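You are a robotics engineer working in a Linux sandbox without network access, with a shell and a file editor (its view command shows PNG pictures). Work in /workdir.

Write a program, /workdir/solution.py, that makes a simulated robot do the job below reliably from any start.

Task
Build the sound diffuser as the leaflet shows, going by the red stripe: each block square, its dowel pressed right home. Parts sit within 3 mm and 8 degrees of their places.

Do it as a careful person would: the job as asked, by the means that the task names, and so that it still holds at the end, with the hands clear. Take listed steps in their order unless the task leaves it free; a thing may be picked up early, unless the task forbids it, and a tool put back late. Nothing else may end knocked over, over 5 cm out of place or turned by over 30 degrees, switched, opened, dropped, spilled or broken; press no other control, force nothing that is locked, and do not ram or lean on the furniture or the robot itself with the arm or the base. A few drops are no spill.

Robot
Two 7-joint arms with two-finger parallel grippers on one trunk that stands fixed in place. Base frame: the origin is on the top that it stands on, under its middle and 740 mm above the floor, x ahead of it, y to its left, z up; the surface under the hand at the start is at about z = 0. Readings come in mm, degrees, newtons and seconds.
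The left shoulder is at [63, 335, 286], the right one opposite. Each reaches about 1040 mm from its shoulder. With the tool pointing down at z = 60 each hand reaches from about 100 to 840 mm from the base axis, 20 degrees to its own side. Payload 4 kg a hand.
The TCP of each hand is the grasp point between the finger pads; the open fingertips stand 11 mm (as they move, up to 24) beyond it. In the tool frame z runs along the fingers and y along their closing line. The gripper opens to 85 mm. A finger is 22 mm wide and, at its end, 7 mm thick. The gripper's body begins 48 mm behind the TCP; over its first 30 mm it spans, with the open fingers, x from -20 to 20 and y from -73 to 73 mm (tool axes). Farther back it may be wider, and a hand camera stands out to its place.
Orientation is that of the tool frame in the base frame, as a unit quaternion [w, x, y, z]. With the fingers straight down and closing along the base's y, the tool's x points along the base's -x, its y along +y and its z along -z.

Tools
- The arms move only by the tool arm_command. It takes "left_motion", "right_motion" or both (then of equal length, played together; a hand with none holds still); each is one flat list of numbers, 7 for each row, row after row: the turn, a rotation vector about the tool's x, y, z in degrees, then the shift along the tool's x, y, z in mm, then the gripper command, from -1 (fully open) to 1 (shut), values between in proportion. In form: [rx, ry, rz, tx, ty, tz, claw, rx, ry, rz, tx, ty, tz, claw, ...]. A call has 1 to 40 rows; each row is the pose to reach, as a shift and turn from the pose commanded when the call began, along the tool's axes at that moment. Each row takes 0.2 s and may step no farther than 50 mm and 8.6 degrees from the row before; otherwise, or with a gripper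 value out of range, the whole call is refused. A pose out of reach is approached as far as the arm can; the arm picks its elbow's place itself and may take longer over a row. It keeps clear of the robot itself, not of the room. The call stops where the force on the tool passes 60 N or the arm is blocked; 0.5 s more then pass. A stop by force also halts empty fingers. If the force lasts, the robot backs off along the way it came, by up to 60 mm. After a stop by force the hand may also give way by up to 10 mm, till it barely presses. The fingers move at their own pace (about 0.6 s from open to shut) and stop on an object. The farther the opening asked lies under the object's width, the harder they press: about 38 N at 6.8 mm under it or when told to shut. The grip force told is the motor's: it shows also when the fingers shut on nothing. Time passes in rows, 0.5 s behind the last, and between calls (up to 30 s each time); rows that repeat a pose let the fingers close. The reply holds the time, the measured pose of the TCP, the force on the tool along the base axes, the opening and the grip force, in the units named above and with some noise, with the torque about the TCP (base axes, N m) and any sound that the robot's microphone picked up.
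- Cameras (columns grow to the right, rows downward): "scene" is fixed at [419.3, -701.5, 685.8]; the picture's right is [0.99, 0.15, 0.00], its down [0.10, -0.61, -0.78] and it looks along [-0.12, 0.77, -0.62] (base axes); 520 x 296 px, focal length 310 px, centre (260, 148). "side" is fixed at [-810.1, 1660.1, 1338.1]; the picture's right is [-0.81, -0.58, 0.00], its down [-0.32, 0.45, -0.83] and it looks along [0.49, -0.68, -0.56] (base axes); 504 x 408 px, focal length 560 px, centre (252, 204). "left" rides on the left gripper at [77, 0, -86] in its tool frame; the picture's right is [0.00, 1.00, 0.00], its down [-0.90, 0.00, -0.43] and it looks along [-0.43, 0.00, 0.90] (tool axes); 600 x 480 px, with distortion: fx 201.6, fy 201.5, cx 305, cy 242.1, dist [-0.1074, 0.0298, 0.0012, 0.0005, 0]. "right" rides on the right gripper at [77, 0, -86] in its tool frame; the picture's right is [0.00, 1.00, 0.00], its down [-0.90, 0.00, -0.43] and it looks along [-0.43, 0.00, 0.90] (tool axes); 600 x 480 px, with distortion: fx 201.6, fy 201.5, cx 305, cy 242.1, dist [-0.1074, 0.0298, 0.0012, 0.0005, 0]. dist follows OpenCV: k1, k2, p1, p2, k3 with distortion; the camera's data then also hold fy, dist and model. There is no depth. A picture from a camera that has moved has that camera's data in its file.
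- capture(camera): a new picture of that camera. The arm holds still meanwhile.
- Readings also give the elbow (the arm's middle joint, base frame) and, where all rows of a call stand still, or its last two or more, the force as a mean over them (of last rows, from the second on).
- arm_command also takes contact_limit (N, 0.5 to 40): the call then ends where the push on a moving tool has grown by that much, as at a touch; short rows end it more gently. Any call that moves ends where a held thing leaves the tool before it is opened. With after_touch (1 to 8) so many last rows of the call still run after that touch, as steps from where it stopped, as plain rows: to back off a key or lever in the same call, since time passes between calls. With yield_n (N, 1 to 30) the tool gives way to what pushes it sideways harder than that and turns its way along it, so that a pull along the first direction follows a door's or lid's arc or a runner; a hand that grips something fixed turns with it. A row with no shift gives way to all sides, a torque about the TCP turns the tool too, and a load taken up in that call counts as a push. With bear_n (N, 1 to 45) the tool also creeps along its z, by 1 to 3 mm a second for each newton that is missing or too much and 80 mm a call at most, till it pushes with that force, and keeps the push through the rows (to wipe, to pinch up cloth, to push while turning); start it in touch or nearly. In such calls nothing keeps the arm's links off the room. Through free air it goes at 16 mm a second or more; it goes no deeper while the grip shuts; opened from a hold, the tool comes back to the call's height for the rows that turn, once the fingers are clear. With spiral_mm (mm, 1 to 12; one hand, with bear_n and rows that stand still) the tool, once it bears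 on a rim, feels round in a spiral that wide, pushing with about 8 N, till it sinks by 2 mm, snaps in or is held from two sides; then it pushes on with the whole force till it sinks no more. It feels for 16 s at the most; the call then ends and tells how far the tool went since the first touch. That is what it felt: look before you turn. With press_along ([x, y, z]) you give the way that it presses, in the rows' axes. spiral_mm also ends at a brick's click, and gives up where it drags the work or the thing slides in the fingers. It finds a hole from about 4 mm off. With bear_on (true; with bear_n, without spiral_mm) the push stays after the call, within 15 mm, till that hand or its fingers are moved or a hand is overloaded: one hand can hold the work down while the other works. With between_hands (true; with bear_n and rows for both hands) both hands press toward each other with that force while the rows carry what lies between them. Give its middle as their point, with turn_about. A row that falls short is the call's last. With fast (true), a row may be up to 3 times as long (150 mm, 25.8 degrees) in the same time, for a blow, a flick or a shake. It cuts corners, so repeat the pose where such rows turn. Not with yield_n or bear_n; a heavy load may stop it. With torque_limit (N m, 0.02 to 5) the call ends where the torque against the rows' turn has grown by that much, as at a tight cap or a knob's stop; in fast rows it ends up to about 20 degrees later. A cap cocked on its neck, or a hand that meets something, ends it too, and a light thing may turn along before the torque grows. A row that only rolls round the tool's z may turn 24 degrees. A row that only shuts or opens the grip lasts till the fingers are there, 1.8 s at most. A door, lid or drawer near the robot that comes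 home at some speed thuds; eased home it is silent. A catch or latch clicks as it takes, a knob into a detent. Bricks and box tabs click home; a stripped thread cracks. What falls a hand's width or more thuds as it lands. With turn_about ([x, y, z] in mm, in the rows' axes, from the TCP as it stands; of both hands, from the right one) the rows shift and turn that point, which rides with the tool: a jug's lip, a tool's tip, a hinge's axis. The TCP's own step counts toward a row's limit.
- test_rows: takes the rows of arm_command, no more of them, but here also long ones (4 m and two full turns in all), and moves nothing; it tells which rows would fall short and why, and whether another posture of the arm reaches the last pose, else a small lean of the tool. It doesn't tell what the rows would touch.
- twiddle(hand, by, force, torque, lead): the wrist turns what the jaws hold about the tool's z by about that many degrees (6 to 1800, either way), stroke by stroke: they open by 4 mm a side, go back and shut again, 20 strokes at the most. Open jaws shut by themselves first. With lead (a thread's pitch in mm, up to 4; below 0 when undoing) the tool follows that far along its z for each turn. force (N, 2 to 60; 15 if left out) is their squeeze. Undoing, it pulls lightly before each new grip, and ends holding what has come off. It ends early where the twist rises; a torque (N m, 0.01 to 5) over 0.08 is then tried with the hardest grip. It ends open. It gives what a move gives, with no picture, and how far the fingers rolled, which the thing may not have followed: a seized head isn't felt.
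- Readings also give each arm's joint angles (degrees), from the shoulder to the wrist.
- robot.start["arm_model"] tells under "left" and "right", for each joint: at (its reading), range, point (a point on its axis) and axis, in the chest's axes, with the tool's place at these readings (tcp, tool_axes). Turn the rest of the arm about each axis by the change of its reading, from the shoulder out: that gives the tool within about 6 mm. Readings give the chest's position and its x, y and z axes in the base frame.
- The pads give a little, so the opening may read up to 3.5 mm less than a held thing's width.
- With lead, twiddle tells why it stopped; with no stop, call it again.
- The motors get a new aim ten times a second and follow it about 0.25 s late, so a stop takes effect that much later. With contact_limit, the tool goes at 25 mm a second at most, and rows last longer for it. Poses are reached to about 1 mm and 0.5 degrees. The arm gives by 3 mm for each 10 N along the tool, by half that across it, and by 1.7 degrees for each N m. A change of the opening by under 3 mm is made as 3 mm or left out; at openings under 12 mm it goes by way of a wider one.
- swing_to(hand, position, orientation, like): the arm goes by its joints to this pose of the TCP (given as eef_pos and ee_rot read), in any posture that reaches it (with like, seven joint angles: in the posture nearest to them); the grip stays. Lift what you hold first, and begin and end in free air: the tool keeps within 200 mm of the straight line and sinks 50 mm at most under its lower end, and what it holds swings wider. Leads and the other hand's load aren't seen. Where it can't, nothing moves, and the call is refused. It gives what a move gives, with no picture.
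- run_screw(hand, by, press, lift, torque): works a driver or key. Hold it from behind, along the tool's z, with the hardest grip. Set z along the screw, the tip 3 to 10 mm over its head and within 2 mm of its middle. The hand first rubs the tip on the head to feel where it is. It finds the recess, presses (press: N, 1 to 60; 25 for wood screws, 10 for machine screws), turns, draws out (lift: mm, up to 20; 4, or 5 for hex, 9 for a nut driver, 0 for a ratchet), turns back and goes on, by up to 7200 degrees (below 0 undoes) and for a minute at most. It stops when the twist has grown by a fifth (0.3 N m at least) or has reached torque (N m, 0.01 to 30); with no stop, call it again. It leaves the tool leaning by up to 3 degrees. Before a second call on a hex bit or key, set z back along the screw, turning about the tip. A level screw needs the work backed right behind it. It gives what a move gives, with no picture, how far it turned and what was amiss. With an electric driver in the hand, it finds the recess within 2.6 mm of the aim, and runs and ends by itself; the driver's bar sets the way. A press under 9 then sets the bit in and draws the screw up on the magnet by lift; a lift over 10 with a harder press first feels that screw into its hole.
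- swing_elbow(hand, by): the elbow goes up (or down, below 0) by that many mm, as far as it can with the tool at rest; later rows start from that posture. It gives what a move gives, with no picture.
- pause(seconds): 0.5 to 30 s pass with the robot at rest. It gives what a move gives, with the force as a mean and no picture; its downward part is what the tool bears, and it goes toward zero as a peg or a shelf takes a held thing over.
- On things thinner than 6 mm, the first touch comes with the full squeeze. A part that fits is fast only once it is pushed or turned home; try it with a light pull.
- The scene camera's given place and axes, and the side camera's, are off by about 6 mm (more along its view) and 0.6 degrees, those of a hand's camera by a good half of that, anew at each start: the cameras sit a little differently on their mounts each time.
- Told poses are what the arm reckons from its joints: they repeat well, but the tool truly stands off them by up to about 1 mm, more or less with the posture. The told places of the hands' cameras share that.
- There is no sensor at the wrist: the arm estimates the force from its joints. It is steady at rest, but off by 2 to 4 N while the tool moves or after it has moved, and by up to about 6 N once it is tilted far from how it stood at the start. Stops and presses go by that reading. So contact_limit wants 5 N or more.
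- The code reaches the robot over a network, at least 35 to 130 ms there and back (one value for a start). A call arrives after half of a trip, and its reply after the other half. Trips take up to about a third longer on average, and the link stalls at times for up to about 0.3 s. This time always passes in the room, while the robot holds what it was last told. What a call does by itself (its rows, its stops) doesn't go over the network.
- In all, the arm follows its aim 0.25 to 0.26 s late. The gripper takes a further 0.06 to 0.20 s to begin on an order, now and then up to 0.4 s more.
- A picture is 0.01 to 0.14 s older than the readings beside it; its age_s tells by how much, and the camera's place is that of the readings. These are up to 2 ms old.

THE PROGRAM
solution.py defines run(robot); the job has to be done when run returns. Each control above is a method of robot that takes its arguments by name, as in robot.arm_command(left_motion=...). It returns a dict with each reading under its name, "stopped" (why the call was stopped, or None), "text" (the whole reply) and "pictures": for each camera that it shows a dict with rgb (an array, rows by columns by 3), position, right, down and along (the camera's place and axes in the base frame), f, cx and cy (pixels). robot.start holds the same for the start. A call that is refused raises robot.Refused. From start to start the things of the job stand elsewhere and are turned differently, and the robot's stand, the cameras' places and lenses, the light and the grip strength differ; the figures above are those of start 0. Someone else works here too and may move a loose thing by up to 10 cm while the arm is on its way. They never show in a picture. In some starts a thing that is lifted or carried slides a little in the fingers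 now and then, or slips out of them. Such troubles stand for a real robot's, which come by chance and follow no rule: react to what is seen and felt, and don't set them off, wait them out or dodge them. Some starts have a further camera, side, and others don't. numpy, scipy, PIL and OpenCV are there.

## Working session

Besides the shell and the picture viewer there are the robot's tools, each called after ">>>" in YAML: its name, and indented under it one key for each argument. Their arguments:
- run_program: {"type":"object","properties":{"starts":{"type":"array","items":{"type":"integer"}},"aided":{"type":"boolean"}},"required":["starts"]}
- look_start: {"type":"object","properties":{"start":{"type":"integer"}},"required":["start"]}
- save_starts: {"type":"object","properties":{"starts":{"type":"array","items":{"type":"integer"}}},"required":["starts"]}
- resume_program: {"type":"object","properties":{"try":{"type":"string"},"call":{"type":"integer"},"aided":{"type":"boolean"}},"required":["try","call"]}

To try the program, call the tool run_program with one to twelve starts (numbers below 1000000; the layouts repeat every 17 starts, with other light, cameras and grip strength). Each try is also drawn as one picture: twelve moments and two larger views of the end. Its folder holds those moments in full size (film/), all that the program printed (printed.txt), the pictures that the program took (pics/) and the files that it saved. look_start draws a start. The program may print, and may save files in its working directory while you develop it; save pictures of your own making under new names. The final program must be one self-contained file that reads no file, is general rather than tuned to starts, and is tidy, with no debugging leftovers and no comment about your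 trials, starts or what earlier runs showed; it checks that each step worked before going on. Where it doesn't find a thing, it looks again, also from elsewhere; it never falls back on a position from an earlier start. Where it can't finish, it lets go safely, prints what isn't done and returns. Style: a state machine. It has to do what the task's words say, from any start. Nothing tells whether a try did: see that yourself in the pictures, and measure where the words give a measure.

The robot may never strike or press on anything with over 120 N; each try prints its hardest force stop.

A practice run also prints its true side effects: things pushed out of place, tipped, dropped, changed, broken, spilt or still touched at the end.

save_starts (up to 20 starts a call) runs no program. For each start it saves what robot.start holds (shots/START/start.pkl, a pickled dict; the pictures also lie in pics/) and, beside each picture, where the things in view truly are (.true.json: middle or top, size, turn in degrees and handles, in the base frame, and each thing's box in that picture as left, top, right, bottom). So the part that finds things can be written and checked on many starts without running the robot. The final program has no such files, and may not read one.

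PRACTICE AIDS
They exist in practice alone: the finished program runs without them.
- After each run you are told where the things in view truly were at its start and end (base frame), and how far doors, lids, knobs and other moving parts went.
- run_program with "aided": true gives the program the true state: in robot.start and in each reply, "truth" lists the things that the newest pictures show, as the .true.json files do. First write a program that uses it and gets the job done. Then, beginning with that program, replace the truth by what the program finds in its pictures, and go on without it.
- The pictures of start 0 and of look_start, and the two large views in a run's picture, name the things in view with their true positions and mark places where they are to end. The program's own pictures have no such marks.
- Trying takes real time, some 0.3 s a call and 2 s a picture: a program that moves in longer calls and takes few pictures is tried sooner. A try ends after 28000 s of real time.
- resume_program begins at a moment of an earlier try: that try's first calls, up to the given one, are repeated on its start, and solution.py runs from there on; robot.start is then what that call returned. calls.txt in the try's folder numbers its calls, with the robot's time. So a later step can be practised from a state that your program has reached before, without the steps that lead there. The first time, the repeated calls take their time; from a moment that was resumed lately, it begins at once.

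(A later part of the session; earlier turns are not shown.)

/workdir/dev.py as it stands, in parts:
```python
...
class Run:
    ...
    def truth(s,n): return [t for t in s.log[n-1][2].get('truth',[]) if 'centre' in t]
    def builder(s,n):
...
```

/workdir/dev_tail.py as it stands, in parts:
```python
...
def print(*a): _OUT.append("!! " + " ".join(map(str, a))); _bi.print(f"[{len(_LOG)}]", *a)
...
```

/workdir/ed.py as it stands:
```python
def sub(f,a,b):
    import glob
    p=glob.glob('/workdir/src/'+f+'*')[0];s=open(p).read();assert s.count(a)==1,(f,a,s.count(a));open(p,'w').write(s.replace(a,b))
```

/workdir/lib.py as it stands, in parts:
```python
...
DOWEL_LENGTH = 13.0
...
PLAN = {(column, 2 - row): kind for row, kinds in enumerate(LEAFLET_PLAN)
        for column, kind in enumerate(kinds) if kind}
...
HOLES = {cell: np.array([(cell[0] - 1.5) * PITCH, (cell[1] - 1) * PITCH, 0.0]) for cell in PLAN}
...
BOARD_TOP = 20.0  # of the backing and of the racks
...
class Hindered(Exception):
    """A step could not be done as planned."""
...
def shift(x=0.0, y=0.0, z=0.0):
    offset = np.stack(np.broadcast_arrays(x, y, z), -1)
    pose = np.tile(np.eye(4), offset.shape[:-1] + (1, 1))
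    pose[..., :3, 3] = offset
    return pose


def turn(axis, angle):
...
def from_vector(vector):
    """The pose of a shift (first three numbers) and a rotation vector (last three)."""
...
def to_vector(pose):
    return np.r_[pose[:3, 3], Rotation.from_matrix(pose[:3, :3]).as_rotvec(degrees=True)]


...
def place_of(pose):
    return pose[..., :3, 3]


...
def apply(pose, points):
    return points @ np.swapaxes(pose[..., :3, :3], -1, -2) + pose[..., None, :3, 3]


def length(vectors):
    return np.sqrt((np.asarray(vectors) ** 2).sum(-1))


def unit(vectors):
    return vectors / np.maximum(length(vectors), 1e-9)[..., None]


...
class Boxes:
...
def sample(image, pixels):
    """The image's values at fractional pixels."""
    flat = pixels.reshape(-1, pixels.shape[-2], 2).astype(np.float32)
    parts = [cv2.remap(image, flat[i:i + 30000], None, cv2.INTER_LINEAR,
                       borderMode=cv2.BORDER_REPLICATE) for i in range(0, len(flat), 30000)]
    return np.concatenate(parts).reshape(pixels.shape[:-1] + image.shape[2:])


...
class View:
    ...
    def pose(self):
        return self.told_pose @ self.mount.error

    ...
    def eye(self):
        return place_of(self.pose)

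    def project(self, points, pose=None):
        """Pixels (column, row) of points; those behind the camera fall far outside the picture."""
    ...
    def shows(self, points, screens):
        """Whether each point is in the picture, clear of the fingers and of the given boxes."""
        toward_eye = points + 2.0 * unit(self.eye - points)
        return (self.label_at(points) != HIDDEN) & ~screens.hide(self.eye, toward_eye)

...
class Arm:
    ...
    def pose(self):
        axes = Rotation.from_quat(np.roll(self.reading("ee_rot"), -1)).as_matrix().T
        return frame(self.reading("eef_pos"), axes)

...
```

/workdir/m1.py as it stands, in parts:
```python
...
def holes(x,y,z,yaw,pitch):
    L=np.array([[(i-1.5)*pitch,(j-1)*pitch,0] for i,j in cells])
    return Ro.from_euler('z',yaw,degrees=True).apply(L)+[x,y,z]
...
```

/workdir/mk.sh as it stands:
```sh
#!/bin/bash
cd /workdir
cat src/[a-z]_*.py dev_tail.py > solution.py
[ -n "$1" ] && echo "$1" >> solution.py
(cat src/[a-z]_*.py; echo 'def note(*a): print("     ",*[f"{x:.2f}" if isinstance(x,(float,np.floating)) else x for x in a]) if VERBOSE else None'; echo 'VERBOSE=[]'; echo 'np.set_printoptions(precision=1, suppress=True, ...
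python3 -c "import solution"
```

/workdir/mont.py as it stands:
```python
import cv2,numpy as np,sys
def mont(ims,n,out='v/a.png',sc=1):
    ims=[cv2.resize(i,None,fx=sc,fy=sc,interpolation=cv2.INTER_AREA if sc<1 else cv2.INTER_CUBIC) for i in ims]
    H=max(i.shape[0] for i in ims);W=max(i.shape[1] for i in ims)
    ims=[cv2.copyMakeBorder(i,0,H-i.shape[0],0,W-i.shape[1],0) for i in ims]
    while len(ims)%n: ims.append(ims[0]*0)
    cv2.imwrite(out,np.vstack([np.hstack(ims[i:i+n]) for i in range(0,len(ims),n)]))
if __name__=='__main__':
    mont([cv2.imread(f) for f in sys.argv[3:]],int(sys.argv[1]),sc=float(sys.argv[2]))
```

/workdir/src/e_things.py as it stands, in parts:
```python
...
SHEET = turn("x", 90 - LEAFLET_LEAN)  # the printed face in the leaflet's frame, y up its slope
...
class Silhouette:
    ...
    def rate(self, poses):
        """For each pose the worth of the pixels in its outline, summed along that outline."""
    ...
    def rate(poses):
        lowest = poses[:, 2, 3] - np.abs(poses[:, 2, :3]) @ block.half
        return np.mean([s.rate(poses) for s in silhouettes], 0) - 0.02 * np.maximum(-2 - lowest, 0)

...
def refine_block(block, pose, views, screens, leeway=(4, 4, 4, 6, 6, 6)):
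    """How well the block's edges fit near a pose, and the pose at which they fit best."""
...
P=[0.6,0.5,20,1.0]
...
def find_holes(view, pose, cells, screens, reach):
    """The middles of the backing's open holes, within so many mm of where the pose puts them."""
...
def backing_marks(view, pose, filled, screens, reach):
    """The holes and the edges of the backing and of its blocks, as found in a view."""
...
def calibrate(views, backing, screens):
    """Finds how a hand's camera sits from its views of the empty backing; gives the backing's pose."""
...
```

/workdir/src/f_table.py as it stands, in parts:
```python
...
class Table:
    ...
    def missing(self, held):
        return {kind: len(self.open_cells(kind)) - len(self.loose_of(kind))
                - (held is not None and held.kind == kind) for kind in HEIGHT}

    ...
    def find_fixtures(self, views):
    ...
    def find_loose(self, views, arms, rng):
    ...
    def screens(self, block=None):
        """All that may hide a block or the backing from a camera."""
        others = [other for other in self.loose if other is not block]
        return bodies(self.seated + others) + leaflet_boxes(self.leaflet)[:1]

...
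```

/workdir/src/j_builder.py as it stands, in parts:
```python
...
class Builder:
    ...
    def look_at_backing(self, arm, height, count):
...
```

```bash
cd /workdir && grep -h " close " runs/01[12]_*/trace.txt | awk '{m=$3>$4?$3:$4; print m}' | sort -n | head -8 | tr '\n' ' '; echo; grep " confirm " runs/01[12]_*/trace.txt | awk '{print $NF, $3,$4, substr($1,6,11)}' | sort -n | awk '!s[$3 $4]++' | head -14 | tr '\n' ';'; cat > t_surv.py <<'EOF'
from dev import *
from multiprocessing import Pool
def do(d):
    R=Run(os.path.basename(d));out=[];groups=[];prev=None
    for n,k in R.snap.items():
        if k['state']=='survey':
            if prev!='survey': groups.append([])
            groups[-1].append(n)
        prev=k['state']
    for g in groups[:4]:
        V=[R.builder(n)[1] for n in g];b,_=R.builder(g[-1]);t=b.table
        T=[x for n in g for x in R.truth(n)]
        ok=t.find_fixtures(V);t.find_loose(V,b.arms,b.rng)
        err=[min([length(place_of(k.pose@shift(z=-6.5))-x['centre']) for x in T if x['name']==k.kind+' block'],default=99) for k in t.loose]
        be=min(length(place_of(t.backing)[:2]-x['centre'][:2]) for x in T if 'backing' in x['name'])
        bad=[(k.kind,place_of(k.pose).round().tolist(),round(float(e),1)) for k,e in zip(t.loose,err) if e>4]
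        out.append(f"{g[-1]}:"+('ok' if ok and not bad and be<3 and not any(t.missing(b.arm.held).values()) else f"{ok} miss{sum(t.missing(b.arm.held).values())} b{be:.1f} {bad}"))
    return d[5:]+' '+' '.join(out)
if __name__=='__main__':
    with Pool(2) as p:
        for o in p.imap(do,sorted(d for a in sys.argv[1:] for d in glob.glob('runs/'+a))): print(o,flush=True)
EOF
timeout 570 python3 t_surv.py '012_*' '011_start[0-4]' 011_start16
```

```text
0.40 0.47 0.65 0.65 0.67 0.69 0.69 0.69 
0.00 a short 012_start8/;0.44 a short 011_start0/;0.51 the leaflet 012_start12;0.52 a tall 012_start15;0.55 a tall 012_start10;0.59 a tall 011_start2/;0.62 a medium 011_start0/;0.63 a tall 012_start7/;0.64 the leaflet 011_start3/;0.67 a medium 011_start2/;0.71 a long 012_start12;0.71 a long 012_start5/;0.71 a tall 011_start3/;0.72 a long 011_start0/;011_start0 47:ok
011_start1 48:True miss0 b0.5 [('short', [127.0, -492.0, 30.0], 5.9), ('short', [203.0, -331.0, 32.0], 4.2)]
011_start16 45:True miss0 b0.5 [('short', [202.0, -253.0, 22.0], 5.4), ('short', [109.0, 211.0, 21.0], 8.7), ('medium', [205.0, 72.0, 46.0], 4.9), ('tall', [659.0, 732.0, 23.0], 505.1)]
011_start2 47:True miss0 b1.5 [('long', [464.0, -304.0, 46.0], 13.0)] 82:ok 187:ok
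011_start3 46:True miss0 b0.5 [('short', [93.0, -456.0, 25.0], 4.9), ('tall', [493.0, 250.0, 24.0], 6.4)] 284:True miss0 b1.2 [('tall', [393.0, -422.0, 82.0], 4.2), ('tall', [497.0, 251.0, 24.0], 4.5)]
011_start4 45:ok 158:ok 376:True miss1 b0.7 [] 554:True miss1 b0.5 []
012_start10 48:ok
012_start11 48:ok
012_start12 46:ok 208:ok 288:ok 318:ok
012_start13 46:ok
012_start14 46:ok
012_start15 46:ok
012_start4 45:ok
012_start5 47:True miss0 b1.5 [('short', [89.0, 478.0, 26.0], 5.7), ('tall', [380.0, 471.0, 78.0], 5.7)] 307:True miss0 b2.0 [('tall', [442.0, 322.0, 16.0], 4.7)]
012_start6 46:ok 193:ok 229:ok 425:ok
012_start7 47:ok 253:ok
012_start8 46:ok 128:True miss0 b1.9 [('short', [27.0, -443.0, 20.0], 13.2)] 163:ok 188:True miss1 b1.6 []
012_start9 46:ok 251:ok 332:ok 382:ok
```

```bash
cd /workdir && cat > t_cal.py <<'EOF'
from dev import *
from multiprocessing import Pool
def cal2(views, backing, ew, lens=False):
    mount=views[0].mount
    def unpack(n): return from_vector(n[:6]), backing @ shift(*n[6:9]) @ turn("z", n[9])
    def misses(n):
        error,pose=unpack(n)
        seen=[m.misses(pose,m.view.told_pose@error)/(0.6 if i%2==0 else ew) for i,m in enumerate(marks)]
        return np.concatenate(seen+[n[:6]/(3,3,3,.35,.35,.35),[(pose[2,3]-BOARD_TOP)/0.3]])
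    n,pose=np.r_[to_vector(mount.error),0,0,0,0],backing
    for reach in (7.,4.):
        marks=[m for v in views for m in backing_marks(v,pose,[],Boxes(),reach)]
        n=least_squares(misses,n,loss='cauchy',f_scale=1.5).x
        mount.error,pose=unpack(n)
    return pose
def score(V,t,T):
    E=[];F=[]
    for k in t.loose:
        vs=sorted((v for v in V if v.shows(place_of(k.pose)[None],t.screens(k))[0]),key=lambda v:length(v.eye-place_of(k.pose)))[:6]
        p=k.pose
        for _ in range(2): f,p=refine_block(k,p,vs,t.screens(k))
        E.append(min(length(place_of(p@shift(z=s))-x['centre']) for x in T for s in(-6.5,6.5) if x['name']==k.kind+' block'));F.append(f)
    return np.mean(E),np.max(E),np.mean(F)
def do(d):
    R=Run(os.path.basename(d));g=list(itertools.takewhile(lambda n:R.snap[n]['state']=='survey',R.snap));nx=list(R.snap)[len(g)]
    V=[R.builder(n)[1] for n in g];b,_=R.builder(nx);t=b.table;T=[x for n in g for x in R.truth(n)]
    for n,v in zip(g,V): v.mount=b.arms[R.snap[n]['side']=='right'].mount
    out=[score(V,t,T)];e0=[a.mount.error for a in b.arms]
    for ew in(100,1.0):
        for a,e in zip(b.arms,e0): a.mount.error=e;cal2([v for v in V if v.mount is a.mount],t.backing,ew)
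        out.append(score(V,t,T))
    return np.ravel(out)
if __name__=='__main__':
    D=sorted(d for a in sys.argv[1:] for d in glob.glob('runs/'+a));np.set_printoptions(precision=2)
    with Pool(2) as p: O=np.array(p.map(do,D))
    for d,o in zip(D,O): print(d[5:],o)
    print(O.mean(0))
EOF
timeout 570 python3 t_cal.py '012_*' '011_start[0-3]' 011_start16
```

```text
011_start0 [1.45 2.06 0.89 1.6  2.7  0.95 1.59 2.71 0.95]
011_start1 [2.34 5.79 0.75 1.83 3.96 0.78 1.86 4.03 0.78]
011_start16 [3.18 9.31 0.67 1.18 2.19 0.9  1.35 2.69 0.9 ]
011_start2 [1.78 2.52 0.87 1.68 2.17 0.93 1.57 1.93 0.94]
011_start3 [2.92 6.18 0.7  1.02 1.71 0.88 1.27 1.73 0.89]
012_start10 [1.47 2.33 0.83 1.61 2.62 0.83 1.57 2.64 0.84]
012_start11 [1.5  2.72 0.8  1.07 1.75 0.85 1.02 1.71 0.86]
012_start12 [1.4  3.5  0.89 1.02 1.42 0.91 1.03 1.41 0.92]
012_start13 [1.55 2.74 0.85 1.13 1.43 0.93 1.11 1.43 0.92]
012_start14 [1.39 1.98 0.93 0.99 1.72 0.95 0.98 1.68 0.95]
012_start15 [1.26 3.39 0.89 1.32 2.53 0.92 1.29 2.33 0.93]
012_start4 [1.62 2.69 0.92 1.14 1.66 0.94 1.03 1.7  0.94]
012_start5 [2.52 5.77 0.75 1.92 4.16 0.73 2.01 4.29 0.75]
012_start6 [0.89 1.34 0.92 0.64 1.19 0.95 0.74 1.1  0.94]
012_start7 [2.09 2.8  0.89 1.84 2.15 0.91 1.84 2.15 0.91]
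012_start8 [1.25 2.27 0.84 0.98 1.35 0.9  1.   1.43 0.9 ]
012_start9 [1.09 2.35 0.84 0.95 1.83 0.91 0.93 1.79 0.91]
[1.75 3.51 0.84 1.29 2.15 0.89 1.3  2.16 0.9 ]
```

```bash
cd /workdir && cat > e1.py <<'EOF'
from ed import sub
sub('e_', "height = (pose[2, 3] - BOARD_TOP) / 0.8", "height = (pose[2, 3] - BOARD_TOP) / 0.3")
sub('e_', "    for reach in (14.0, 5.0):\n", "    for reach in (14.0, 7.0, 4.0):\n")
sub('e_', 'loss="soft_l1", f_scale=2.0).x', 'loss="cauchy", f_scale=reach / 3).x')
sub('e_', "mount.calibrated = max(np.median(np.abs(m.misses(pose))) for m in marks) < 0.9", "mount.calibrated = sum(np.median(np.abs(m.misses(pose))) < 0.9 for m in marks) >= 3")
sub('e_', "def calibrate(views, backing, screens):", "def calibrate(views, backing):")
sub('e_', "find_holes(view, pose, PLAN, screens, reach)", "find_holes(view, pose, PLAN, Boxes(), reach)")
sub('f_', "calibrate(views, self.backing, Boxes())", "calibrate(views, self.backing)")
sub('j_', '''                    views += self.calibrate(arm)
''', '''                    views += self.look_at_backing(arm, 185, 3)
                    if not self.table.calibrate([view for view in views if view.mount is arm.mount]):
                        raise Hindered(f"the {arm.side} camera's views of the backing disagree")
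''')
sub('j_', '''    def calibrate(self, arm):
        views = self.look_at_backing(arm, 185, 3)
        if not self.table.calibrate(views):
            raise Hindered(f"the {arm.side} camera's views of the backing disagree")
        return views

''', '')
sub('e_', '''        found = np.exp(-(marks.misses(pose) / P[0]) ** 2) @ length(marks.directions)''', '''        found = np.exp(-(marks.misses(pose) / 0.6) ** 2) @ length(marks.directions)''')
sub('e_', '''found - P[1] * marks.sought + P[2] * rate(pose[None])[0] - P[3] * np.sqrt(slide), pose''', '''found - marks.sought / 2 + 20 * rate(pose[None])[0] - np.sqrt(slide), pose''')
sub('e_', "P=[0.6,0.5,20,1.0]\n", "")
EOF
python3 e1.py && ./mk.sh && python3 - <<'EOF'
s=open('t_cal.py').read()
s=s.replace('''    for ew in(100,1.0):
        for a,e in zip(b.arms,e0): a.mount.error=e;cal2([v for v in V if v.mount is a.mount],t.backing,ew)
''','''    if 1:
        for a in b.arms: a.mount.error=np.eye(4)
        t.find_fixtures(V[:8])
        for a in b.arms: assert t.calibrate([v for v in V if v.mount is a.mount])
''')
open('t_cal.py','w').write(s)
EOF
timeout 570 python3 t_cal.py '012_*' '011_start[0-3]' 011_start16 | awk '{print $1,$5,$6,$7}' | tr '\n' ' '
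```

```text
011_start0 1.46 2.31 0.9 011_start1 1.49 3.17 0.84] 011_start16 1.08 2.26 0.9 011_start2 1.68 2.18 0.93] 011_start3 0.95 1.95 0.83] 012_start10 1.61 2.61 0.83] 012_start11 1.1 1.82 0.85] 012_start12 1.02 1.4 0.91] 012_start13 1.12 1.42 0.93] 012_start14 0.99 1.72 0.95] 012_start15 1.21 2.78 0.93] 012_start4 1.14 1.65 0.94] 012_start5 2.21 4.58 0.74] 012_start6 0.64 1.19 0.95] 012_start7 1.83 2.15 0.91] 012_start8 0.99 1.4 0.91] 012_start9 1.23 4.79 0.91] [1.75 2.32 0.89]  
```

```bash
cd /workdir && cat > t.py <<'EOF'
from dev import *
ims=[]
for d in ['011_start0','012_start5','012_start12','011_start16']:
    R=Run(d);g=list(itertools.takewhile(lambda n:R.snap[n]['state']=='survey',R.snap));nx=list(R.snap)[len(g)]
    V=[R.builder(n)[1] for n in g];b,_=R.builder(nx);t=b.table
    xs,ys=np.arange(54,198,.5),np.arange(132,9,-.5)
    P=apply(t.leaflet@SHEET,np.stack(np.meshgrid(xs,ys,[0.]),-1)[:,:,0])
    n=(t.leaflet@SHEET)[:3,2];c=P[120,144]
    w=[v.shows(P[::20,::20].reshape(-1,3),t.screens()).mean()*max(unit(v.eye-c)@n,0)/length(v.eye-c)**2 for v in V]
    print((np.array(w)*1e6).round())
    im=sum(k*sample(v.rgb,v.project(P)) for k,v in zip(w,V))/sum(w)
    im=np.ascontiguousarray(im[...,::-1]).astype(np.uint8)
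    for (i,j) in PLAN:
        x,y=HOLES[i,j][:2]*124/208+(126,70.5);cv2.circle(im,(int((x-54)*2),int((132-y)*2)),3,(255,255,255),-1)
    ims.append(im)
mont(ims,4)
EOF
python3 t.py; grep -n "PLAN\|HOLES" src/*.py | cut -c1-170
```

```text
[ 4.  3.  0.  0.  1.  1.  0.  0.  9. 10.  3.  8.  1.  4.]
[3. 3. 0. 0. 2. 2. 0. 0. 2. 8. 4. 5. 1. 3.]
[1. 0. 0. 0. 4. 4. 0. 1. 1. 5. 1. 4. 0. 1.]
[2. 0. 0. 0. 4. 4. 0. 3. 1. 5. 1. 5. 0. 0.]
src/a_head.py:32:LEAFLET_PLAN = ((None, "long", "tall", "short"),
src/a_head.py:35:PLAN = {(column, 2 - row): kind for row, kinds in enumerate(LEAFLET_PLAN)
src/a_head.py:40:HOLES = {cell: np.array([(cell[0] - 1.5) * PITCH, (cell[1] - 1) * PITCH, 0.0]) for cell in PLAN}
src/e_things.py:283:    return backing @ shift(*HOLES[cell]) @ shift(z=HEIGHT[PLAN[cell]] / 2)
src/e_things.py:287:    return [Block(PLAN[cell], seat(backing, cell)) for cell in cells]
src/e_things.py:297:        top = HOLES[cell] + grid((-13, 13), (-13, 13), HEIGHT[PLAN[cell]])
src/e_things.py:298:        pattern.append((top, (COLOUR[PLAN[cell]],), 0.25))
src/e_things.py:316:    for hole in (HOLES[cell] for cell in cells):
src/e_things.py:348:    return [find_holes(view, pose, [cell for cell in PLAN if cell not in filled], screens, reach),
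src/e_things.py:379:        marks = [find_holes(view, pose, PLAN, Boxes(), reach) for view in views]
src/f_table.py:25:        return [cell for cell in PLAN if PLAN[cell] == kind and cell not in self.filled]
src/f_table.py:43:            offsets = np.array([cell] + [other for other in self.filled if PLAN[other] == kind]) - cell
src/i_plan.py:210:        shaft = Boxes.spanning((-side, side, -side, side, 0, 200)).at(shift(*HOLES[cell]))
src/i_plan.py:231:        highest = max([HEIGHT[PLAN[cell]] for cell in self.table.filled], default=10.0)
src/j_builder.py:281:        left = [f"{PLAN[cell]} block in column {cell[0] + 1}, row {cell[1] + 1} from the stripe"
src/j_builder.py:282:                for cell in PLAN if cell not in self.table.filled]
```

View /workdir/v/a.png

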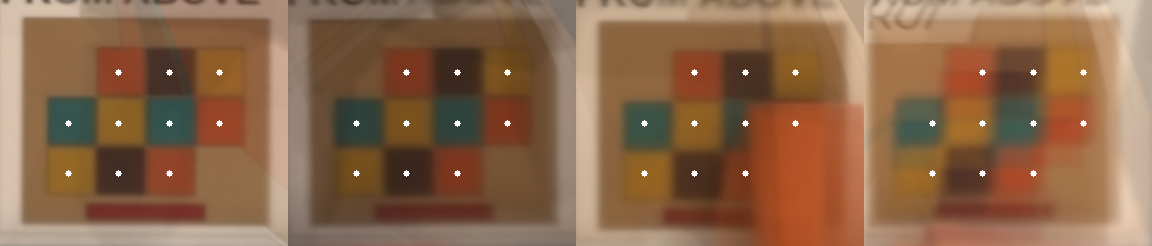

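```bash
cd /workdir && cat > e1.py <<'EOF'
from ed import sub
sub('j_', '''            if not self.table.find_fixtures(views):
                continue
            for arm in self.arms:
                if not arm.mount.calibrated:
                    views += self.look_at_backing(arm, 185, 3)
                    if not self.table.calibrate([view for view in views if view.mount is arm.mount]):
                        raise Hindered(f"the {arm.side} camera's views of the backing disagree")
''', '''            if not self.table.find_fixtures(views):
                continue
            for arm in self.arms:
                if not arm.mount.calibrated:
                    views += self.look_at_backing(arm, 185, 3)
                    self.table.calibrate(arm, views)
''')
sub('f_', '''    def calibrate(self, views):
        backing = calibrate(views, self.backing) if views else None
        if backing is not None:
            self.backing = backing
        return backing is not None
''', '''    def calibrate(self, arm, views):
        calibrate(arm.mount, [view for view in views if view.mount is arm.mount], self.backing)
        if not arm.mount.calibrated or not self.find_fixtures(views):
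            raise Hindered(f"the {arm.side} camera's views of the backing disagree")
''')
sub('e_', '''def calibrate(views, backing):
    """Finds how a hand's camera sits from its views of the empty backing; gives the backing's pose."""
    mount = views[0].mount

''', '''def calibrate(mount, views, backing):
    """Finds how a hand's camera sits, from its views of the empty backing's holes."""

''')
sub('e_', '''        if len(marks) < 3:
            mount.error = np.eye(4)
            return None
''', '')
sub('e_', '''        mount.error = np.eye(4)
        return None
    return pose
''', '''        mount.error = np.eye(4)
''')
sub('f_', "return fit > 0.5 and length(off[:3]) < 3 and length(off[3:]) < 8", "return fit > 0.45 and length(off[:2]) < 5 and off[2] < 3 and length(off[3:]) < 7")
sub('f_', '''            if (length(off[:2, 3]) < 5 and off[2, 3] < DOWEL_LENGTH - 3 and off[2, 2] > 0.99
''', '''            if (length(off[:2, 3]) < 9 and off[2, 3] < DOWEL_LENGTH - 3 and off[2, 2] > 0.99
''')
sub('j_', "            except Hindered as reason:", "            except (Hindered, np.linalg.LinAlgError) as reason:")
EOF
python3 e1.py && ./mk.sh
```

```text
(no output)
```

>>> run_program:
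  starts: [12,15,16,20,23,25,26,28,29,32,33,36]
  aided: true

```text
start 12: the program ran to its end; ended at 938 s after 441 calls; force stops 0; side effects: tile block is still touched; picture: runs/013_start12/film.png
truly, at the start (base frame, mm): diffuser backing middle [270.0, -35.0, 10.0], turned -91.0 degrees; long block middle [286.0, 211.0, 59.0], turned -100.0 degrees; tall block middle [500.0, 253.0, 20.0], turned 80.0 degrees; short block middle [176.0, 301.0, 28.0], turned 139.0 degrees; medium block middle [213.0, 102.0, 28.0], turned 175.0 degrees; short block middle [186.0, -413.0, 20.0], turned -180.0 degrees; medium block middle [290.0, -280.0, 44.0], turned -90.0 degrees; long block middle [361.0, 147.0, 59.0], turned -100.0 degrees; short block middle [205.0, -230.0, 29.0], turned -90.0 degrees; tall block middle [499.0, -316.0, 20.0], turned 101.0 degrees; long block middle [453.0, -219.0, 42.0], turned 87.0 degrees; diffuser leaflet middle [567.0, -66.0, 133.0], turned -93.0 degrees; block rack middle [286.0, 211.0, 10.0], turned -100.0 degrees; block stand middle [290.0, -280.0, 10.0], turned -90.0 degrees
truly, at the end (base frame, mm): diffuser backing middle [270.0, -35.0, 10.0], turned -91.0 degrees; long block middle [228.0, -55.0, 59.0], turned -91.0 degrees; tall block middle [462.0, 17.0, 493.0], turned -78.0 degrees; short block middle [229.0, 29.0, 29.0], turned 90.0 degrees; medium block middle [270.0, -56.0, 44.0], turned 88.0 degrees; short block middle [270.0, -14.0, 29.0], turned 90.0 degrees; medium block middle [271.0, 28.0, 44.0], turned -90.0 degrees; long block middle [312.0, -15.0, 59.0], turned 179.0 degrees; short block middle [311.0, -99.0, 29.0], turned -91.0 degrees; tall block middle [499.0, -316.0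, 20.0], turned 101.0 degrees; long block middle [271.0, -98.0, 59.0], turned -91.0 degrees; block stand middle [290.0, -280.0, 10.0], turned -90.0 degrees; diffuser leaflet middle [567.0, -66.0, 133.0], turned -92.0 degrees
[182] carry: the long block has slipped out of the fingers
[316] carry: there is no clear way for the left arm
[345] carry: there is no clear way for the left arm
[371] carry: there is no clear way for the left arm
[397] carry: there is no clear way for the left arm
[424] carry: there is no clear way for the left arm
sim time 937.7 calls 424

start 15: the program ran to its end; ended at 611 s after 310 calls; force stops 0; side effects: none; picture: runs/013_start15/film.png
truly, at the start (base frame, mm): diffuser backing middle [223.0, -111.0, 10.0], turned -179.0 degrees; long block middle [290.0, 120.0, 59.0], turned -90.0 degrees; tall block middle [303.0, 294.0, 26.0], turned 177.0 degrees; short block middle [63.0, 179.0, 22.0], turned -81.0 degrees; medium block middle [205.0, 70.0, 44.0], turned -90.0 degrees; short block middle [108.0, -432.0, 22.0], turned -76.0 degrees; medium block middle [290.0, -380.0, 44.0], turned -90.0 degrees; long block middle [375.0, 70.0, 59.0], turned -90.0 degrees; short block middle [257.0, -264.0, 19.0], turned -143.0 degrees; tall block middle [344.0, -559.0, 20.0], turned 178.0 degrees; long block middle [375.0, -330.0, 59.0], turned -90.0 degrees; diffuser leaflet middle [562.0, -178.0, 133.0], turned -96.0 degrees; block stand middle [290.0, -380.0, 10.0], turned -90.0 degrees; block rack middle [290.0, 120.0, 10.0], turned -90.0 degrees
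truly, at the end (base frame, mm): diffuser backing middle [224.0, -112.0, 10.0], turned -179.0 degrees; long block middle [202.0, -70.0, 59.0], turned -89.0 degrees; tall block middle [244.0, -69.0, 74.0], turned 92.0 degrees; short block middle [286.0, -68.0, 29.0], turned -89.0 degrees; medium block middle [287.0, -110.0, 44.0], turned -89.0 degrees; short block middle [162.0, -155.0, 29.0], turned 1.0 degrees; medium block middle [204.0, -112.0, 44.0], turned -88.0 degrees; long block middle [161.0, -113.0, 59.0], turned -88.0 degrees; short block middle [245.0, -111.0, 29.0], turned -89.0 degrees; tall block middle [206.0, -154.0, 74.0], turned 92.0 degrees; long block middle [247.0, -153.0, 59.0], turned -88.0 degrees; pink synthesizer lead middle [296.0, 481.0, 10.0]; yellow synthesizer lead middle [296.0, 423.0, 10.0]; small lead board middle [320.0, 423.0, 4.0], turned -90.0 degrees; pink mini jack plug middle [419.0, 496.0, 13.0], turned -90.0 degrees; block stand middle [290.0, -380.0, 10.0], turned -90.0 degrees
[310] All ten blocks are home.
sim time 610.9 calls 310

start 16: the program ran to its end; ended at 720 s after 351 calls; force stops 0; side effects: none; picture: runs/013_start16/film.png
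truly, at the start (base frame, mm): diffuser backing middle [253.0, -91.0, 10.0], turned -15.0 degrees; long block middle [290.0, 120.0, 59.0], turned -90.0 degrees; tall block middle [396.0, 305.0, 29.0], turned -100.0 degrees; short block middle [111.0, 206.0, 22.0], turned -134.0 degrees; medium block middle [205.0, 70.0, 44.0], turned -90.0 degrees; short block middle [126.0, -505.0, 22.0], turned -163.0 degrees; medium block middle [290.0, -380.0, 44.0], turned -90.0 degrees; long block middle [375.0, 70.0, 59.0], turned -90.0 degrees; short block middle [199.0, -263.0, 20.0], turned 169.0 degrees; tall block middle [406.0, -558.0, 20.0], turned -177.0 degrees; long block middle [421.0, -213.0, 20.0], turned -17.0 degrees; diffuser leaflet middle [570.0, -99.0, 133.0], turned -93.0 degrees; block stand middle [290.0, -380.0, 10.0], turned -90.0 degrees; block rack middle [290.0, 120.0, 10.0], turned -90.0 degrees
truly, at the end (base frame, mm): diffuser backing middle [255.0, -88.0, 10.0], turned -13.0 degrees; long block middle [317.0, -103.0, 59.0], turned -103.0 degrees; tall block middle [287.0, -52.0, 74.0], turned 167.0 degrees; short block middle [326.0, -62.0, 29.0], turned 167.0 degrees; medium block middle [276.0, -93.0, 44.0], turned -104.0 degrees; short block middle [184.0, -115.0, 29.0], turned -103.0 degrees; medium block middle [194.0, -74.0, 44.0], turned -103.0 degrees; long block middle [245.0, -43.0, 59.0], turned -103.0 degrees; short block middle [235.0, -83.0, 29.0], turned -13.0 degrees; tall block middle [225.0, -124.0, 74.0], turned 167.0 degrees; long block middle [266.0, -134.0, 59.0], turned -103.0 degrees; pink synthesizer lead middle [296.0, 481.0, 10.0]; small lead board middle [320.0, 423.0, 4.0], turned -90.0 degrees; block stand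 middle [290.0, -380.0, 10.0], turned -90.0 degrees; red synthesizer lead middle [300.0, 367.0, 10.0]
[351] All ten blocks are home.
sim time 719.7 calls 351

start 20: the program ran to its end; ended at 740 s after 369 calls; force stops 0; side effects: none; picture: runs/013_start20/film.png
truly, at the start (base frame, mm): diffuser backing middle [314.0, -132.0, 10.0], turned -111.0 degrees; long block middle [290.0, 120.0, 59.0], turned -90.0 degrees; tall block middle [492.0, 246.0, 20.0], turned 119.0 degrees; short block middle [139.0, 190.0, 20.0], turned -112.0 degrees; medium block middle [205.0, 70.0, 44.0], turned -90.0 degrees; short block middle [90.0, -453.0, 22.0], turned -17.0 degrees; medium block middle [299.0, -384.0, 44.0], turned -83.0 degrees; long block middle [375.0, 70.0, 59.0], turned -90.0 degrees; short block middle [209.0, -344.0, 29.0], turned -83.0 degrees; tall block middle [389.0, -424.0, 74.0], turned -83.0 degrees; long block middle [378.0, -324.0, 59.0], turned -83.0 degrees; diffuser leaflet middle [557.0, -134.0, 133.0], turned -89.0 degrees; block stand middle [299.0, -384.0, 10.0], turned -83.0 degrees; block rack middle [290.0, 120.0, 10.0], turned -90.0 degrees
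truly, at the end (base frame, mm): diffuser backing middle [313.0, -132.0, 10.0], turned -111.0 degrees; long block middle [267.0, -136.0, 59.0], turned -111.0 degrees; tall block middle [344.0, -166.0, 74.0], turned 69.0 degrees; short block middle [321.0, -112.0, 29.0], turned 69.0 degrees; medium block middle [336.0, -73.0, 44.0], turned -111.0 degrees; short block middle [297.0, -58.0, 29.0], turned 69.0 degrees; medium block middle [306.0, -151.0, 44.0], turned -21.0 degrees; long block middle [360.0, -127.0, 59.0], turned -111.0 degrees; short block middle [330.0, -205.0, 29.0], turned -111.0 degrees; tall block middle [282.0, -97.0, 74.0], turned -21.0 degrees; long block middle [291.0, -190.0, 59.0], turned -112.0 degrees; pink synthesizer lead middle [296.0, 481.0, 10.0]; yellow synthesizer lead middle [297.0, 423.0, 10.0]; small lead board middle [320.0, 423.0, 4.0], turned -90.0 degrees; pink mini jack plug middle [419.0, 496.0, 13.0], turned -90.0 degrees; block stand middle [299.0, -384.0, 10.0], turned -83.0 degrees
[312] approach: a tall block is not where it was
[369] All ten blocks are home.
sim time 739.6 calls 369

start 23: the program ran to its end; ended at 842 s after 416 calls; force stops 0; side effects: none; picture: runs/013_start23/film.png
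truly, at the start (base frame, mm): diffuser backing middle [254.0, -73.0, 10.0], turned -53.0 degrees; long block middle [290.0, 170.0, 59.0], turned -90.0 degrees; tall block middle [375.0, 220.0, 74.0], turned -90.0 degrees; short block middle [79.0, 163.0, 22.0], turned -22.0 degrees; medium block middle [205.0, 120.0, 44.0], turned -90.0 degrees; short block middle [106.0, -427.0, 22.0], turned 19.0 degrees; medium block middle [290.0, -330.0, 44.0], turned -90.0 degrees; long block middle [375.0, 120.0, 59.0], turned -90.0 degrees; short block middle [205.0, -280.0, 29.0], turned -90.0 degrees; tall block middle [375.0, -380.0, 74.0], turned -90.0 degrees; long block middle [375.0, -280.0, 59.0], turned -90.0 degrees; diffuser leaflet middle [547.0, 20.0, 133.0], turned -89.0 degrees; block stand middle [290.0, -330.0, 10.0], turned -90.0 degrees; block rack middle [290.0, 170.0, 10.0], turned -90.0 degrees
truly, at the end (base frame, mm): diffuser backing middle [254.0, -73.0, 10.0], turned -53.0 degrees; long block middle [292.0, -124.0, 59.0], turned -143.0 degrees; tall block middle [208.0, -81.0, 74.0], turned -143.0 degrees; medium block middle [267.0, -90.0, 44.0], turned -143.0 degrees; medium block middle [216.0, -23.0, 44.0], turned -53.0 degrees; long block middle [275.0, -31.0, 59.0], turned -143.0 degrees; short block middle [183.0, -48.0, 29.0], turned -53.0 degrees; tall block middle [300.0, -65.0, 74.0], turned -53.0 degrees; long block middle [233.0, -115.0, 59.0], turned -54.0 degrees; pink synthesizer lead middle [296.0, 531.0, 10.0]; yellow synthesizer lead middle [297.0, 473.0, 10.0]; small lead board middle [320.0, 473.0, 4.0], turned -90.0 degrees; red synthesizer lead middle [296.0, 415.0, 10.0]; pink mini jack plug middle [419.0, 516.0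, 13.0], turned -90.0 degrees; pink mini jack plug middle [419.0, 546.0, 13.0], turned -90.0 degrees; yellow mini jack plug middle [419.0, 488.0, 13.0], turned -90.0 degrees
[55] carry: the short block has slipped out of the fingers
[169] align: the backing is not where it was
[313] grip: the long block has slipped out of the fingers
[416] All ten blocks are home.
sim time 842.4 calls 416

start 25: the program ran to its end; ended at 583 s after 308 calls; force stops 0; side effects: none; picture: runs/013_start25/film.png
truly, at the start (base frame, mm): diffuser backing middle [289.0, -144.0, 10.0], turned 4.0 degrees; long block middle [286.0, 128.0, 59.0], turned -90.0 degrees; tall block middle [371.0, 178.0, 74.0], turned -90.0 degrees; short block middle [66.0, 184.0, 22.0], turned 87.0 degrees; medium block middle [201.0, 78.0, 44.0], turned -90.0 degrees; short block middle [116.0, -421.0, 22.0], turned 45.0 degrees; medium block middle [290.0, -380.0, 44.0], turned -90.0 degrees; long block middle [371.0, 78.0, 59.0], turned -90.0 degrees; short block middle [246.0, -273.0, 22.0], turned -89.0 degrees; tall block middle [375.0, -430.0, 74.0], turned -90.0 degrees; long block middle [438.0, -238.0, 20.0], turned 74.0 degrees; diffuser leaflet middle [577.0, -143.0, 133.0], turned -90.0 degrees; block stand middle [290.0, -380.0, 10.0], turned -90.0 degrees; block rack middle [286.0, 128.0, 10.0], turned -90.0 degrees
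truly, at the end (base frame, mm): diffuser backing middle [288.0, -143.0, 10.0], turned 4.0 degrees; long block middle [265.0, -103.0, 59.0], turned -87.0 degrees; tall block middle [307.0, -100.0, 74.0], turned -87.0 degrees; short block middle [349.0, -98.0, 29.0], turned 3.0 degrees; medium block middle [225.0, -147.0, 44.0], turned -86.0 degrees; short block middle [228.0, -189.0, 29.0], turned 94.0 degrees; medium block middle [309.0, -142.0, 44.0], turned -87.0 degrees; long block middle [351.0, -139.0, 59.0], turned -86.0 degrees; short block middle [267.0, -145.0, 29.0], turned -87.0 degrees; tall block middle [270.0, -187.0, 74.0], turned -87.0 degrees; long block middle [312.0, -184.0, 59.0], turned -86.0 degrees; pink synthesizer lead middle [296.0, 481.0, 10.0]; yellow synthesizer lead middle [296.0, 423.0, 10.0]; small lead board middle [320.0, 423.0, 4.0], turned -90.0 degrees; block stand middle [290.0, -380.0, 10.0], turned -90.0 degrees; red synthesizer lead middle [296.0, 365.0, 10.0]
[308] All ten blocks are home.
sim time 582.7 calls 308

start 26: the program ran to its end; ended at 1037 s after 509 calls; force stops 0; side effects: none; picture: runs/013_start26/film.png
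truly, at the start (base frame, mm): diffuser backing middle [257.0, -129.0, 10.0], turned -178.0 degrees; long block middle [290.0, 120.0, 59.0], turned -90.0 degrees; tall block middle [375.0, 170.0, 74.0], turned -90.0 degrees; short block middle [52.0, 157.0, 22.0], turned 62.0 degrees; medium block middle [214.0, -4.0, 27.0], turned -76.0 degrees; short block middle [139.0, -380.0, 20.0], turned 70.0 degrees; medium block middle [291.0, -391.0, 44.0], turned -94.0 degrees; long block middle [375.0, 70.0, 59.0], turned -90.0 degrees; short block middle [209.0, -336.0, 29.0], turned -94.0 degrees; tall block middle [513.0, -371.0, 22.0], turned 85.0 degrees; long block middle [379.0, -346.0, 59.0], turned -94.0 degrees; diffuser leaflet middle [570.0, -147.0, 133.0], turned -95.0 degrees; block stand middle [291.0, -391.0, 10.0], turned -94.0 degrees; block rack middle [290.0, 120.0, 10.0], turned -90.0 degrees
truly, at the end (base frame, mm): diffuser backing middle [257.0, -129.0, 10.0], turned -178.0 degrees; long block middle [235.0, -88.0, 59.0], turned -88.0 degrees; tall block middle [277.0, -86.0, 74.0], turned -89.0 degrees; short block middle [319.0, -85.0, 29.0], turned 2.0 degrees; medium block middle [236.0, -130.0, 44.0], turned -88.0 degrees; short block middle [278.0, -128.0, 29.0], turned -89.0 degrees; medium block middle [320.0, -127.0, 44.0], turned -89.0 degrees; long block middle [194.0, -131.0, 59.0], turned -88.0 degrees; short block middle [195.0, -173.0, 29.0], turned -89.0 degrees; tall block middle [513.0, -371.0, 22.0], turned 85.0 degrees; long block middle [279.0, -170.0, 59.0], turned -88.0 degrees; pink synthesizer lead middle [296.0, 481.0, 10.0]; yellow synthesizer lead middle [297.0, 423.0, 10.0]; block stand middle [291.0, -391.0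, 10.0], turned -94.0 degrees; small lead board middle [320.0, 423.0, 4.0], turned -90.0 degrees; pink mini jack plug middle [419.0, 496.0, 13.0], turned -90.0 degrees
[212] align: the backing is not where it was
[377] approach: a tall block is not where it was
[432] approach: the tall block does not show as it should
[509] choose: no tall block is to be had
sim time 1037.0 calls 509

start 28: the program ran to its end; ended at 707 s after 336 calls; force stops 0; side effects: none; picture: runs/013_start28/film.png
truly, at the start (base frame, mm): diffuser backing middle [321.0, -170.0, 10.0], turned -5.0 degrees; long block middle [290.0, 120.0, 59.0], turned -90.0 degrees; tall block middle [501.0, 177.0, 20.0], turned -104.0 degrees; short block middle [198.0, 255.0, 20.0], turned -124.0 degrees; medium block middle [221.0, -29.0, 20.0], turned 155.0 degrees; short block middle [119.0, -467.0, 22.0], turned -91.0 degrees; medium block middle [290.0, -380.0, 44.0], turned -90.0 degrees; long block middle [375.0, 70.0, 59.0], turned -90.0 degrees; short block middle [205.0, -330.0, 29.0], turned -90.0 degrees; tall block middle [507.0, -421.0, 20.0], turned 103.0 degrees; long block middle [462.0, -371.0, 20.0], turned 97.0 degrees; diffuser leaflet middle [573.0, -118.0, 133.0], turned -89.0 degrees; block stand middle [290.0, -380.0, 10.0], turned -90.0 degrees; block rack middle [290.0, 120.0, 10.0], turned -90.0 degrees
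truly, at the end (base frame, mm): diffuser backing middle [322.0, -171.0, 10.0], turned -5.0 degrees; long block middle [304.0, -127.0, 59.0], turned -95.0 degrees; tall block middle [346.0, -132.0, 74.0], turned -95.0 degrees; short block middle [388.0, -135.0, 29.0], turned -5.0 degrees; medium block middle [342.0, -173.0, 44.0], turned 85.0 degrees; short block middle [301.0, -169.0, 29.0], turned -5.0 degrees; medium block middle [259.0, -166.0, 44.0], turned -95.0 degrees; long block middle [384.0, -177.0, 59.0], turned -95.0 degrees; short block middle [255.0, -207.0, 29.0], turned -95.0 degrees; tall block middle [297.0, -211.0, 74.0], turned 175.0 degrees; long block middle [339.0, -214.0, 59.0], turned 85.0 degrees; pink synthesizer lead middle [296.0, 481.0, 10.0]; yellow synthesizer lead middle [296.0, 423.0, 10.0]; small lead board middle [320.0, 423.0, 4.0], turned -90.0 degrees; pink mini jack plug middle [419.0, 496.0, 13.0], turned -90.0 degrees; block stand middle [290.0, -380.0, 10.0], turned -90.0 degrees
[335] All ten blocks are home.
sim time 707.1 calls 335

start 29: the program ran to its end; ended at 828 s after 408 calls; force stops 0; side effects: tile block is still touched; picture: runs/013_start29/film.png
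truly, at the start (base frame, mm): diffuser backing middle [270.0, -35.0, 10.0], turned -91.0 degrees; long block middle [286.0, 211.0, 59.0], turned -100.0 degrees; tall block middle [500.0, 253.0, 20.0], turned 80.0 degrees; short block middle [176.0, 301.0, 28.0], turned 139.0 degrees; medium block middle [213.0, 102.0, 28.0], turned 175.0 degrees; short block middle [186.0, -413.0, 20.0], turned -180.0 degrees; medium block middle [290.0, -280.0, 44.0], turned -90.0 degrees; long block middle [361.0, 147.0, 59.0], turned -100.0 degrees; short block middle [205.0, -230.0, 29.0], turned -90.0 degrees; tall block middle [499.0, -316.0, 20.0], turned 101.0 degrees; long block middle [453.0, -219.0, 42.0], turned 87.0 degrees; diffuser leaflet middle [567.0, -66.0, 133.0], turned -93.0 degrees; block stand middle [290.0, -280.0, 10.0], turned -90.0 degrees; block rack middle [286.0, 211.0, 10.0], turned -100.0 degrees
truly, at the end (base frame, mm): diffuser backing middle [270.0, -35.0, 10.0], turned -91.0 degrees; long block middle [270.0, -98.0, 59.0], turned -91.0 degrees; tall block middle [299.0, 215.0, 80.0], turned -61.0 degrees; short block middle [229.0, 28.0, 29.0], turned 89.0 degrees; medium block middle [271.0, -56.0, 44.0], turned 89.0 degrees; short block middle [271.0, -14.0, 29.0], turned 90.0 degrees; medium block middle [271.0, 28.0, 44.0], turned -91.0 degrees; long block middle [228.0, -55.0, 59.0], turned -91.0 degrees; short block middle [312.0, -99.0, 29.0], turned -91.0 degrees; tall block middle [499.0, -316.0, 20.0], turned 101.0 degrees; long block middle [313.0, -15.0, 59.0], turned 89.0 degrees; block rack middle [286.0, 211.0, 10.0], turned -100.0 degrees; red mini jack plug middle [419.0, 450.0, 13.0], turned -90.0 degrees; red synthesizer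 lead middle [296.0, 465.0, 10.0]; diffuser leaflet middle [567.0, -66.0, 133.0], turned -92.0 degrees; red mini jack plug middle [419.0, 480.0, 13.0], turned -90.0 degrees
[255] carry: there is no clear way for the left arm
[284] carry: there is no clear way for the left arm
[310] carry: there is no clear way for the left arm
[335] carry: there is no clear way for the left arm
[361] carry: there is no clear way for the left arm
[390] lay_down: something is in the way where the block was to lie
sim time 828.1 calls 391

start 32: the program ran to its end; ended at 630 s after 314 calls; force stops 0; side effects: none; picture: runs/013_start32/film.png
truly, at the start (base frame, mm): diffuser backing middle [223.0, -111.0, 10.0], turned -179.0 degrees; long block middle [290.0, 120.0, 59.0], turned -90.0 degrees; tall block middle [303.0, 294.0, 26.0], turned 177.0 degrees; short block middle [63.0, 179.0, 22.0], turned -81.0 degrees; medium block middle [205.0, 70.0, 44.0], turned -90.0 degrees; short block middle [108.0, -432.0, 22.0], turned -76.0 degrees; medium block middle [290.0, -380.0, 44.0], turned -90.0 degrees; long block middle [375.0, 70.0, 59.0], turned -90.0 degrees; short block middle [257.0, -264.0, 19.0], turned -143.0 degrees; tall block middle [343.0, -559.0, 20.0], turned 178.0 degrees; long block middle [375.0, -330.0, 59.0], turned -90.0 degrees; diffuser leaflet middle [562.0, -178.0, 133.0], turned -96.0 degrees; block rack middle [290.0, 120.0, 10.0], turned -90.0 degrees; block stand middle [290.0, -380.0, 10.0], turned -90.0 degrees
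truly, at the end (base frame, mm): diffuser backing middle [223.0, -111.0, 10.0], turned -178.0 degrees; long block middle [201.0, -70.0, 59.0], turned -89.0 degrees; tall block middle [243.0, -69.0, 74.0], turned 92.0 degrees; short block middle [285.0, -67.0, 29.0], turned -88.0 degrees; medium block middle [286.0, -109.0, 44.0], turned -88.0 degrees; short block middle [162.0, -155.0, 29.0], turned 1.0 degrees; medium block middle [202.0, -112.0, 44.0], turned -88.0 degrees; long block middle [160.0, -113.0, 59.0], turned -88.0 degrees; short block middle [244.0, -111.0, 29.0], turned -88.0 degrees; tall block middle [204.0, -154.0, 74.0], turned 92.0 degrees; long block middle [246.0, -152.0, 59.0], turned -88.0 degrees; pink synthesizer lead middle [296.0, 481.0, 10.0]; yellow synthesizer lead middle [297.0, 423.0, 10.0]; small lead board middle [320.0, 423.0, 4.0], turned -90.0 degrees; pink mini jack plug middle [419.0, 496.0, 13.0], turned -90.0 degrees; block stand middle [290.0, -380.0, 10.0], turned -90.0 degrees
[314] All ten blocks are home.
sim time 629.8 calls 314

start 33: the program ran to its end; ended at 930 s after 442 calls; force stops 0; side effects: none; picture: runs/013_start33/film.png
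truly, at the start (base frame, mm): diffuser backing middle [253.0, -91.0, 10.0], turned -15.0 degrees; long block middle [290.0, 120.0, 59.0], turned -90.0 degrees; tall block middle [396.0, 305.0, 29.0], turned -100.0 degrees; short block middle [111.0, 206.0, 22.0], turned -134.0 degrees; medium block middle [205.0, 70.0, 44.0], turned -90.0 degrees; short block middle [126.0, -505.0, 22.0], turned -163.0 degrees; medium block middle [290.0, -380.0, 44.0], turned -90.0 degrees; long block middle [375.0, 70.0, 59.0], turned -90.0 degrees; short block middle [199.0, -263.0, 20.0], turned 169.0 degrees; tall block middle [406.0, -558.0, 20.0], turned -177.0 degrees; long block middle [421.0, -213.0, 20.0], turned -17.0 degrees; diffuser leaflet middle [570.0, -99.0, 133.0], turned -93.0 degrees; block stand middle [290.0, -380.0, 10.0], turned -90.0 degrees; block rack middle [290.0, 120.0, 10.0], turned -90.0 degrees
truly, at the end (base frame, mm): diffuser backing middle [253.0, -91.0, 10.0], turned -14.0 degrees; long block middle [243.0, -45.0, 59.0], turned -104.0 degrees; tall block middle [284.0, -55.0, 74.0], turned 167.0 degrees; short block middle [325.0, -66.0, 29.0], turned 165.0 degrees; medium block middle [274.0, -96.0, 44.0], turned -104.0 degrees; short block middle [182.0, -116.0, 29.0], turned -105.0 degrees; medium block middle [192.0, -75.0, 44.0], turned -105.0 degrees; long block middle [263.0, -137.0, 59.0], turned -105.0 degrees; short block middle [233.0, -85.0, 29.0], turned -15.0 degrees; tall block middle [222.0, -126.0, 74.0], turned 165.0 degrees; long block middle [315.0, -106.0, 59.0], turned 76.0 degrees; pink synthesizer lead middle [296.0, 481.0, 10.0]; yellow synthesizer lead middle [296.0, 423.0, 10.0]; small lead board middle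 [320.0, 423.0, 4.0], turned -90.0 degrees; pink mini jack plug middle [419.0, 496.0, 13.0], turned -90.0 degrees; block stand middle [290.0, -380.0, 10.0], turned -90.0 degrees
[75] approach: a short block is not where it was
[442] All ten blocks are home.
sim time 929.9 calls 442

start 36: the program ran to its end; ended at 719 s after 332 calls; force stops 0; side effects: none; picture: runs/013_start36/film.png
truly, at the start (base frame, mm): diffuser backing middle [292.0, -121.0, 10.0], turned -110.0 degrees; long block middle [290.0, 120.0, 59.0], turned -90.0 degrees; tall block middle [374.0, 309.0, 26.0], turned -88.0 degrees; short block middle [107.0, 192.0, 22.0], turned -141.0 degrees; medium block middle [205.0, 70.0, 44.0], turned -90.0 degrees; short block middle [110.0, -468.0, 22.0], turned 30.0 degrees; medium block middle [290.0, -380.0, 44.0], turned -90.0 degrees; long block middle [492.0, 109.0, 20.0], turned 103.0 degrees; short block middle [208.0, -248.0, 20.0], turned 177.0 degrees; tall block middle [375.0, -430.0, 74.0], turned -90.0 degrees; long block middle [461.0, -304.0, 40.0], turned 178.0 degrees; diffuser leaflet middle [576.0, -162.0, 133.0], turned -89.0 degrees; block stand middle [290.0, -380.0, 10.0], turned -90.0 degrees; block rack middle [290.0, 120.0, 10.0], turned -90.0 degrees
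truly, at the end (base frame, mm): diffuser backing middle [292.0, -122.0, 10.0], turned -110.0 degrees; long block middle [245.0, -127.0, 59.0], turned -109.0 degrees; tall block middle [259.0, -89.0, 74.0], turned 71.0 degrees; short block middle [274.0, -48.0, 29.0], turned 160.0 degrees; medium block middle [313.0, -62.0, 44.0], turned -110.0 degrees; short block middle [299.0, -102.0, 29.0], turned 70.0 degrees; medium block middle [285.0, -142.0, 44.0], turned -110.0 degrees; long block middle [339.0, -116.0, 59.0], turned -20.0 degrees; short block middle [311.0, -195.0, 29.0], turned 70.0 degrees; tall block middle [325.0, -155.0, 74.0], turned -20.0 degrees; long block middle [271.0, -181.0, 59.0], turned -20.0 degrees; pink synthesizer lead middle [296.0, 481.0, 10.0]; yellow synthesizer lead middle [297.0, 423.0, 10.0]; small lead board middle [320.0, 423.0, 4.0], turned -90.0 degrees; pink mini jack plug middle [419.0, 496.0, 13.0], turned -90.0 degrees; block stand middle [290.0, -380.0, 10.0], turned -90.0 degrees
[243] check: a long block is not where it was
[332] All ten blocks are home.
sim time 719.2 calls 332
```

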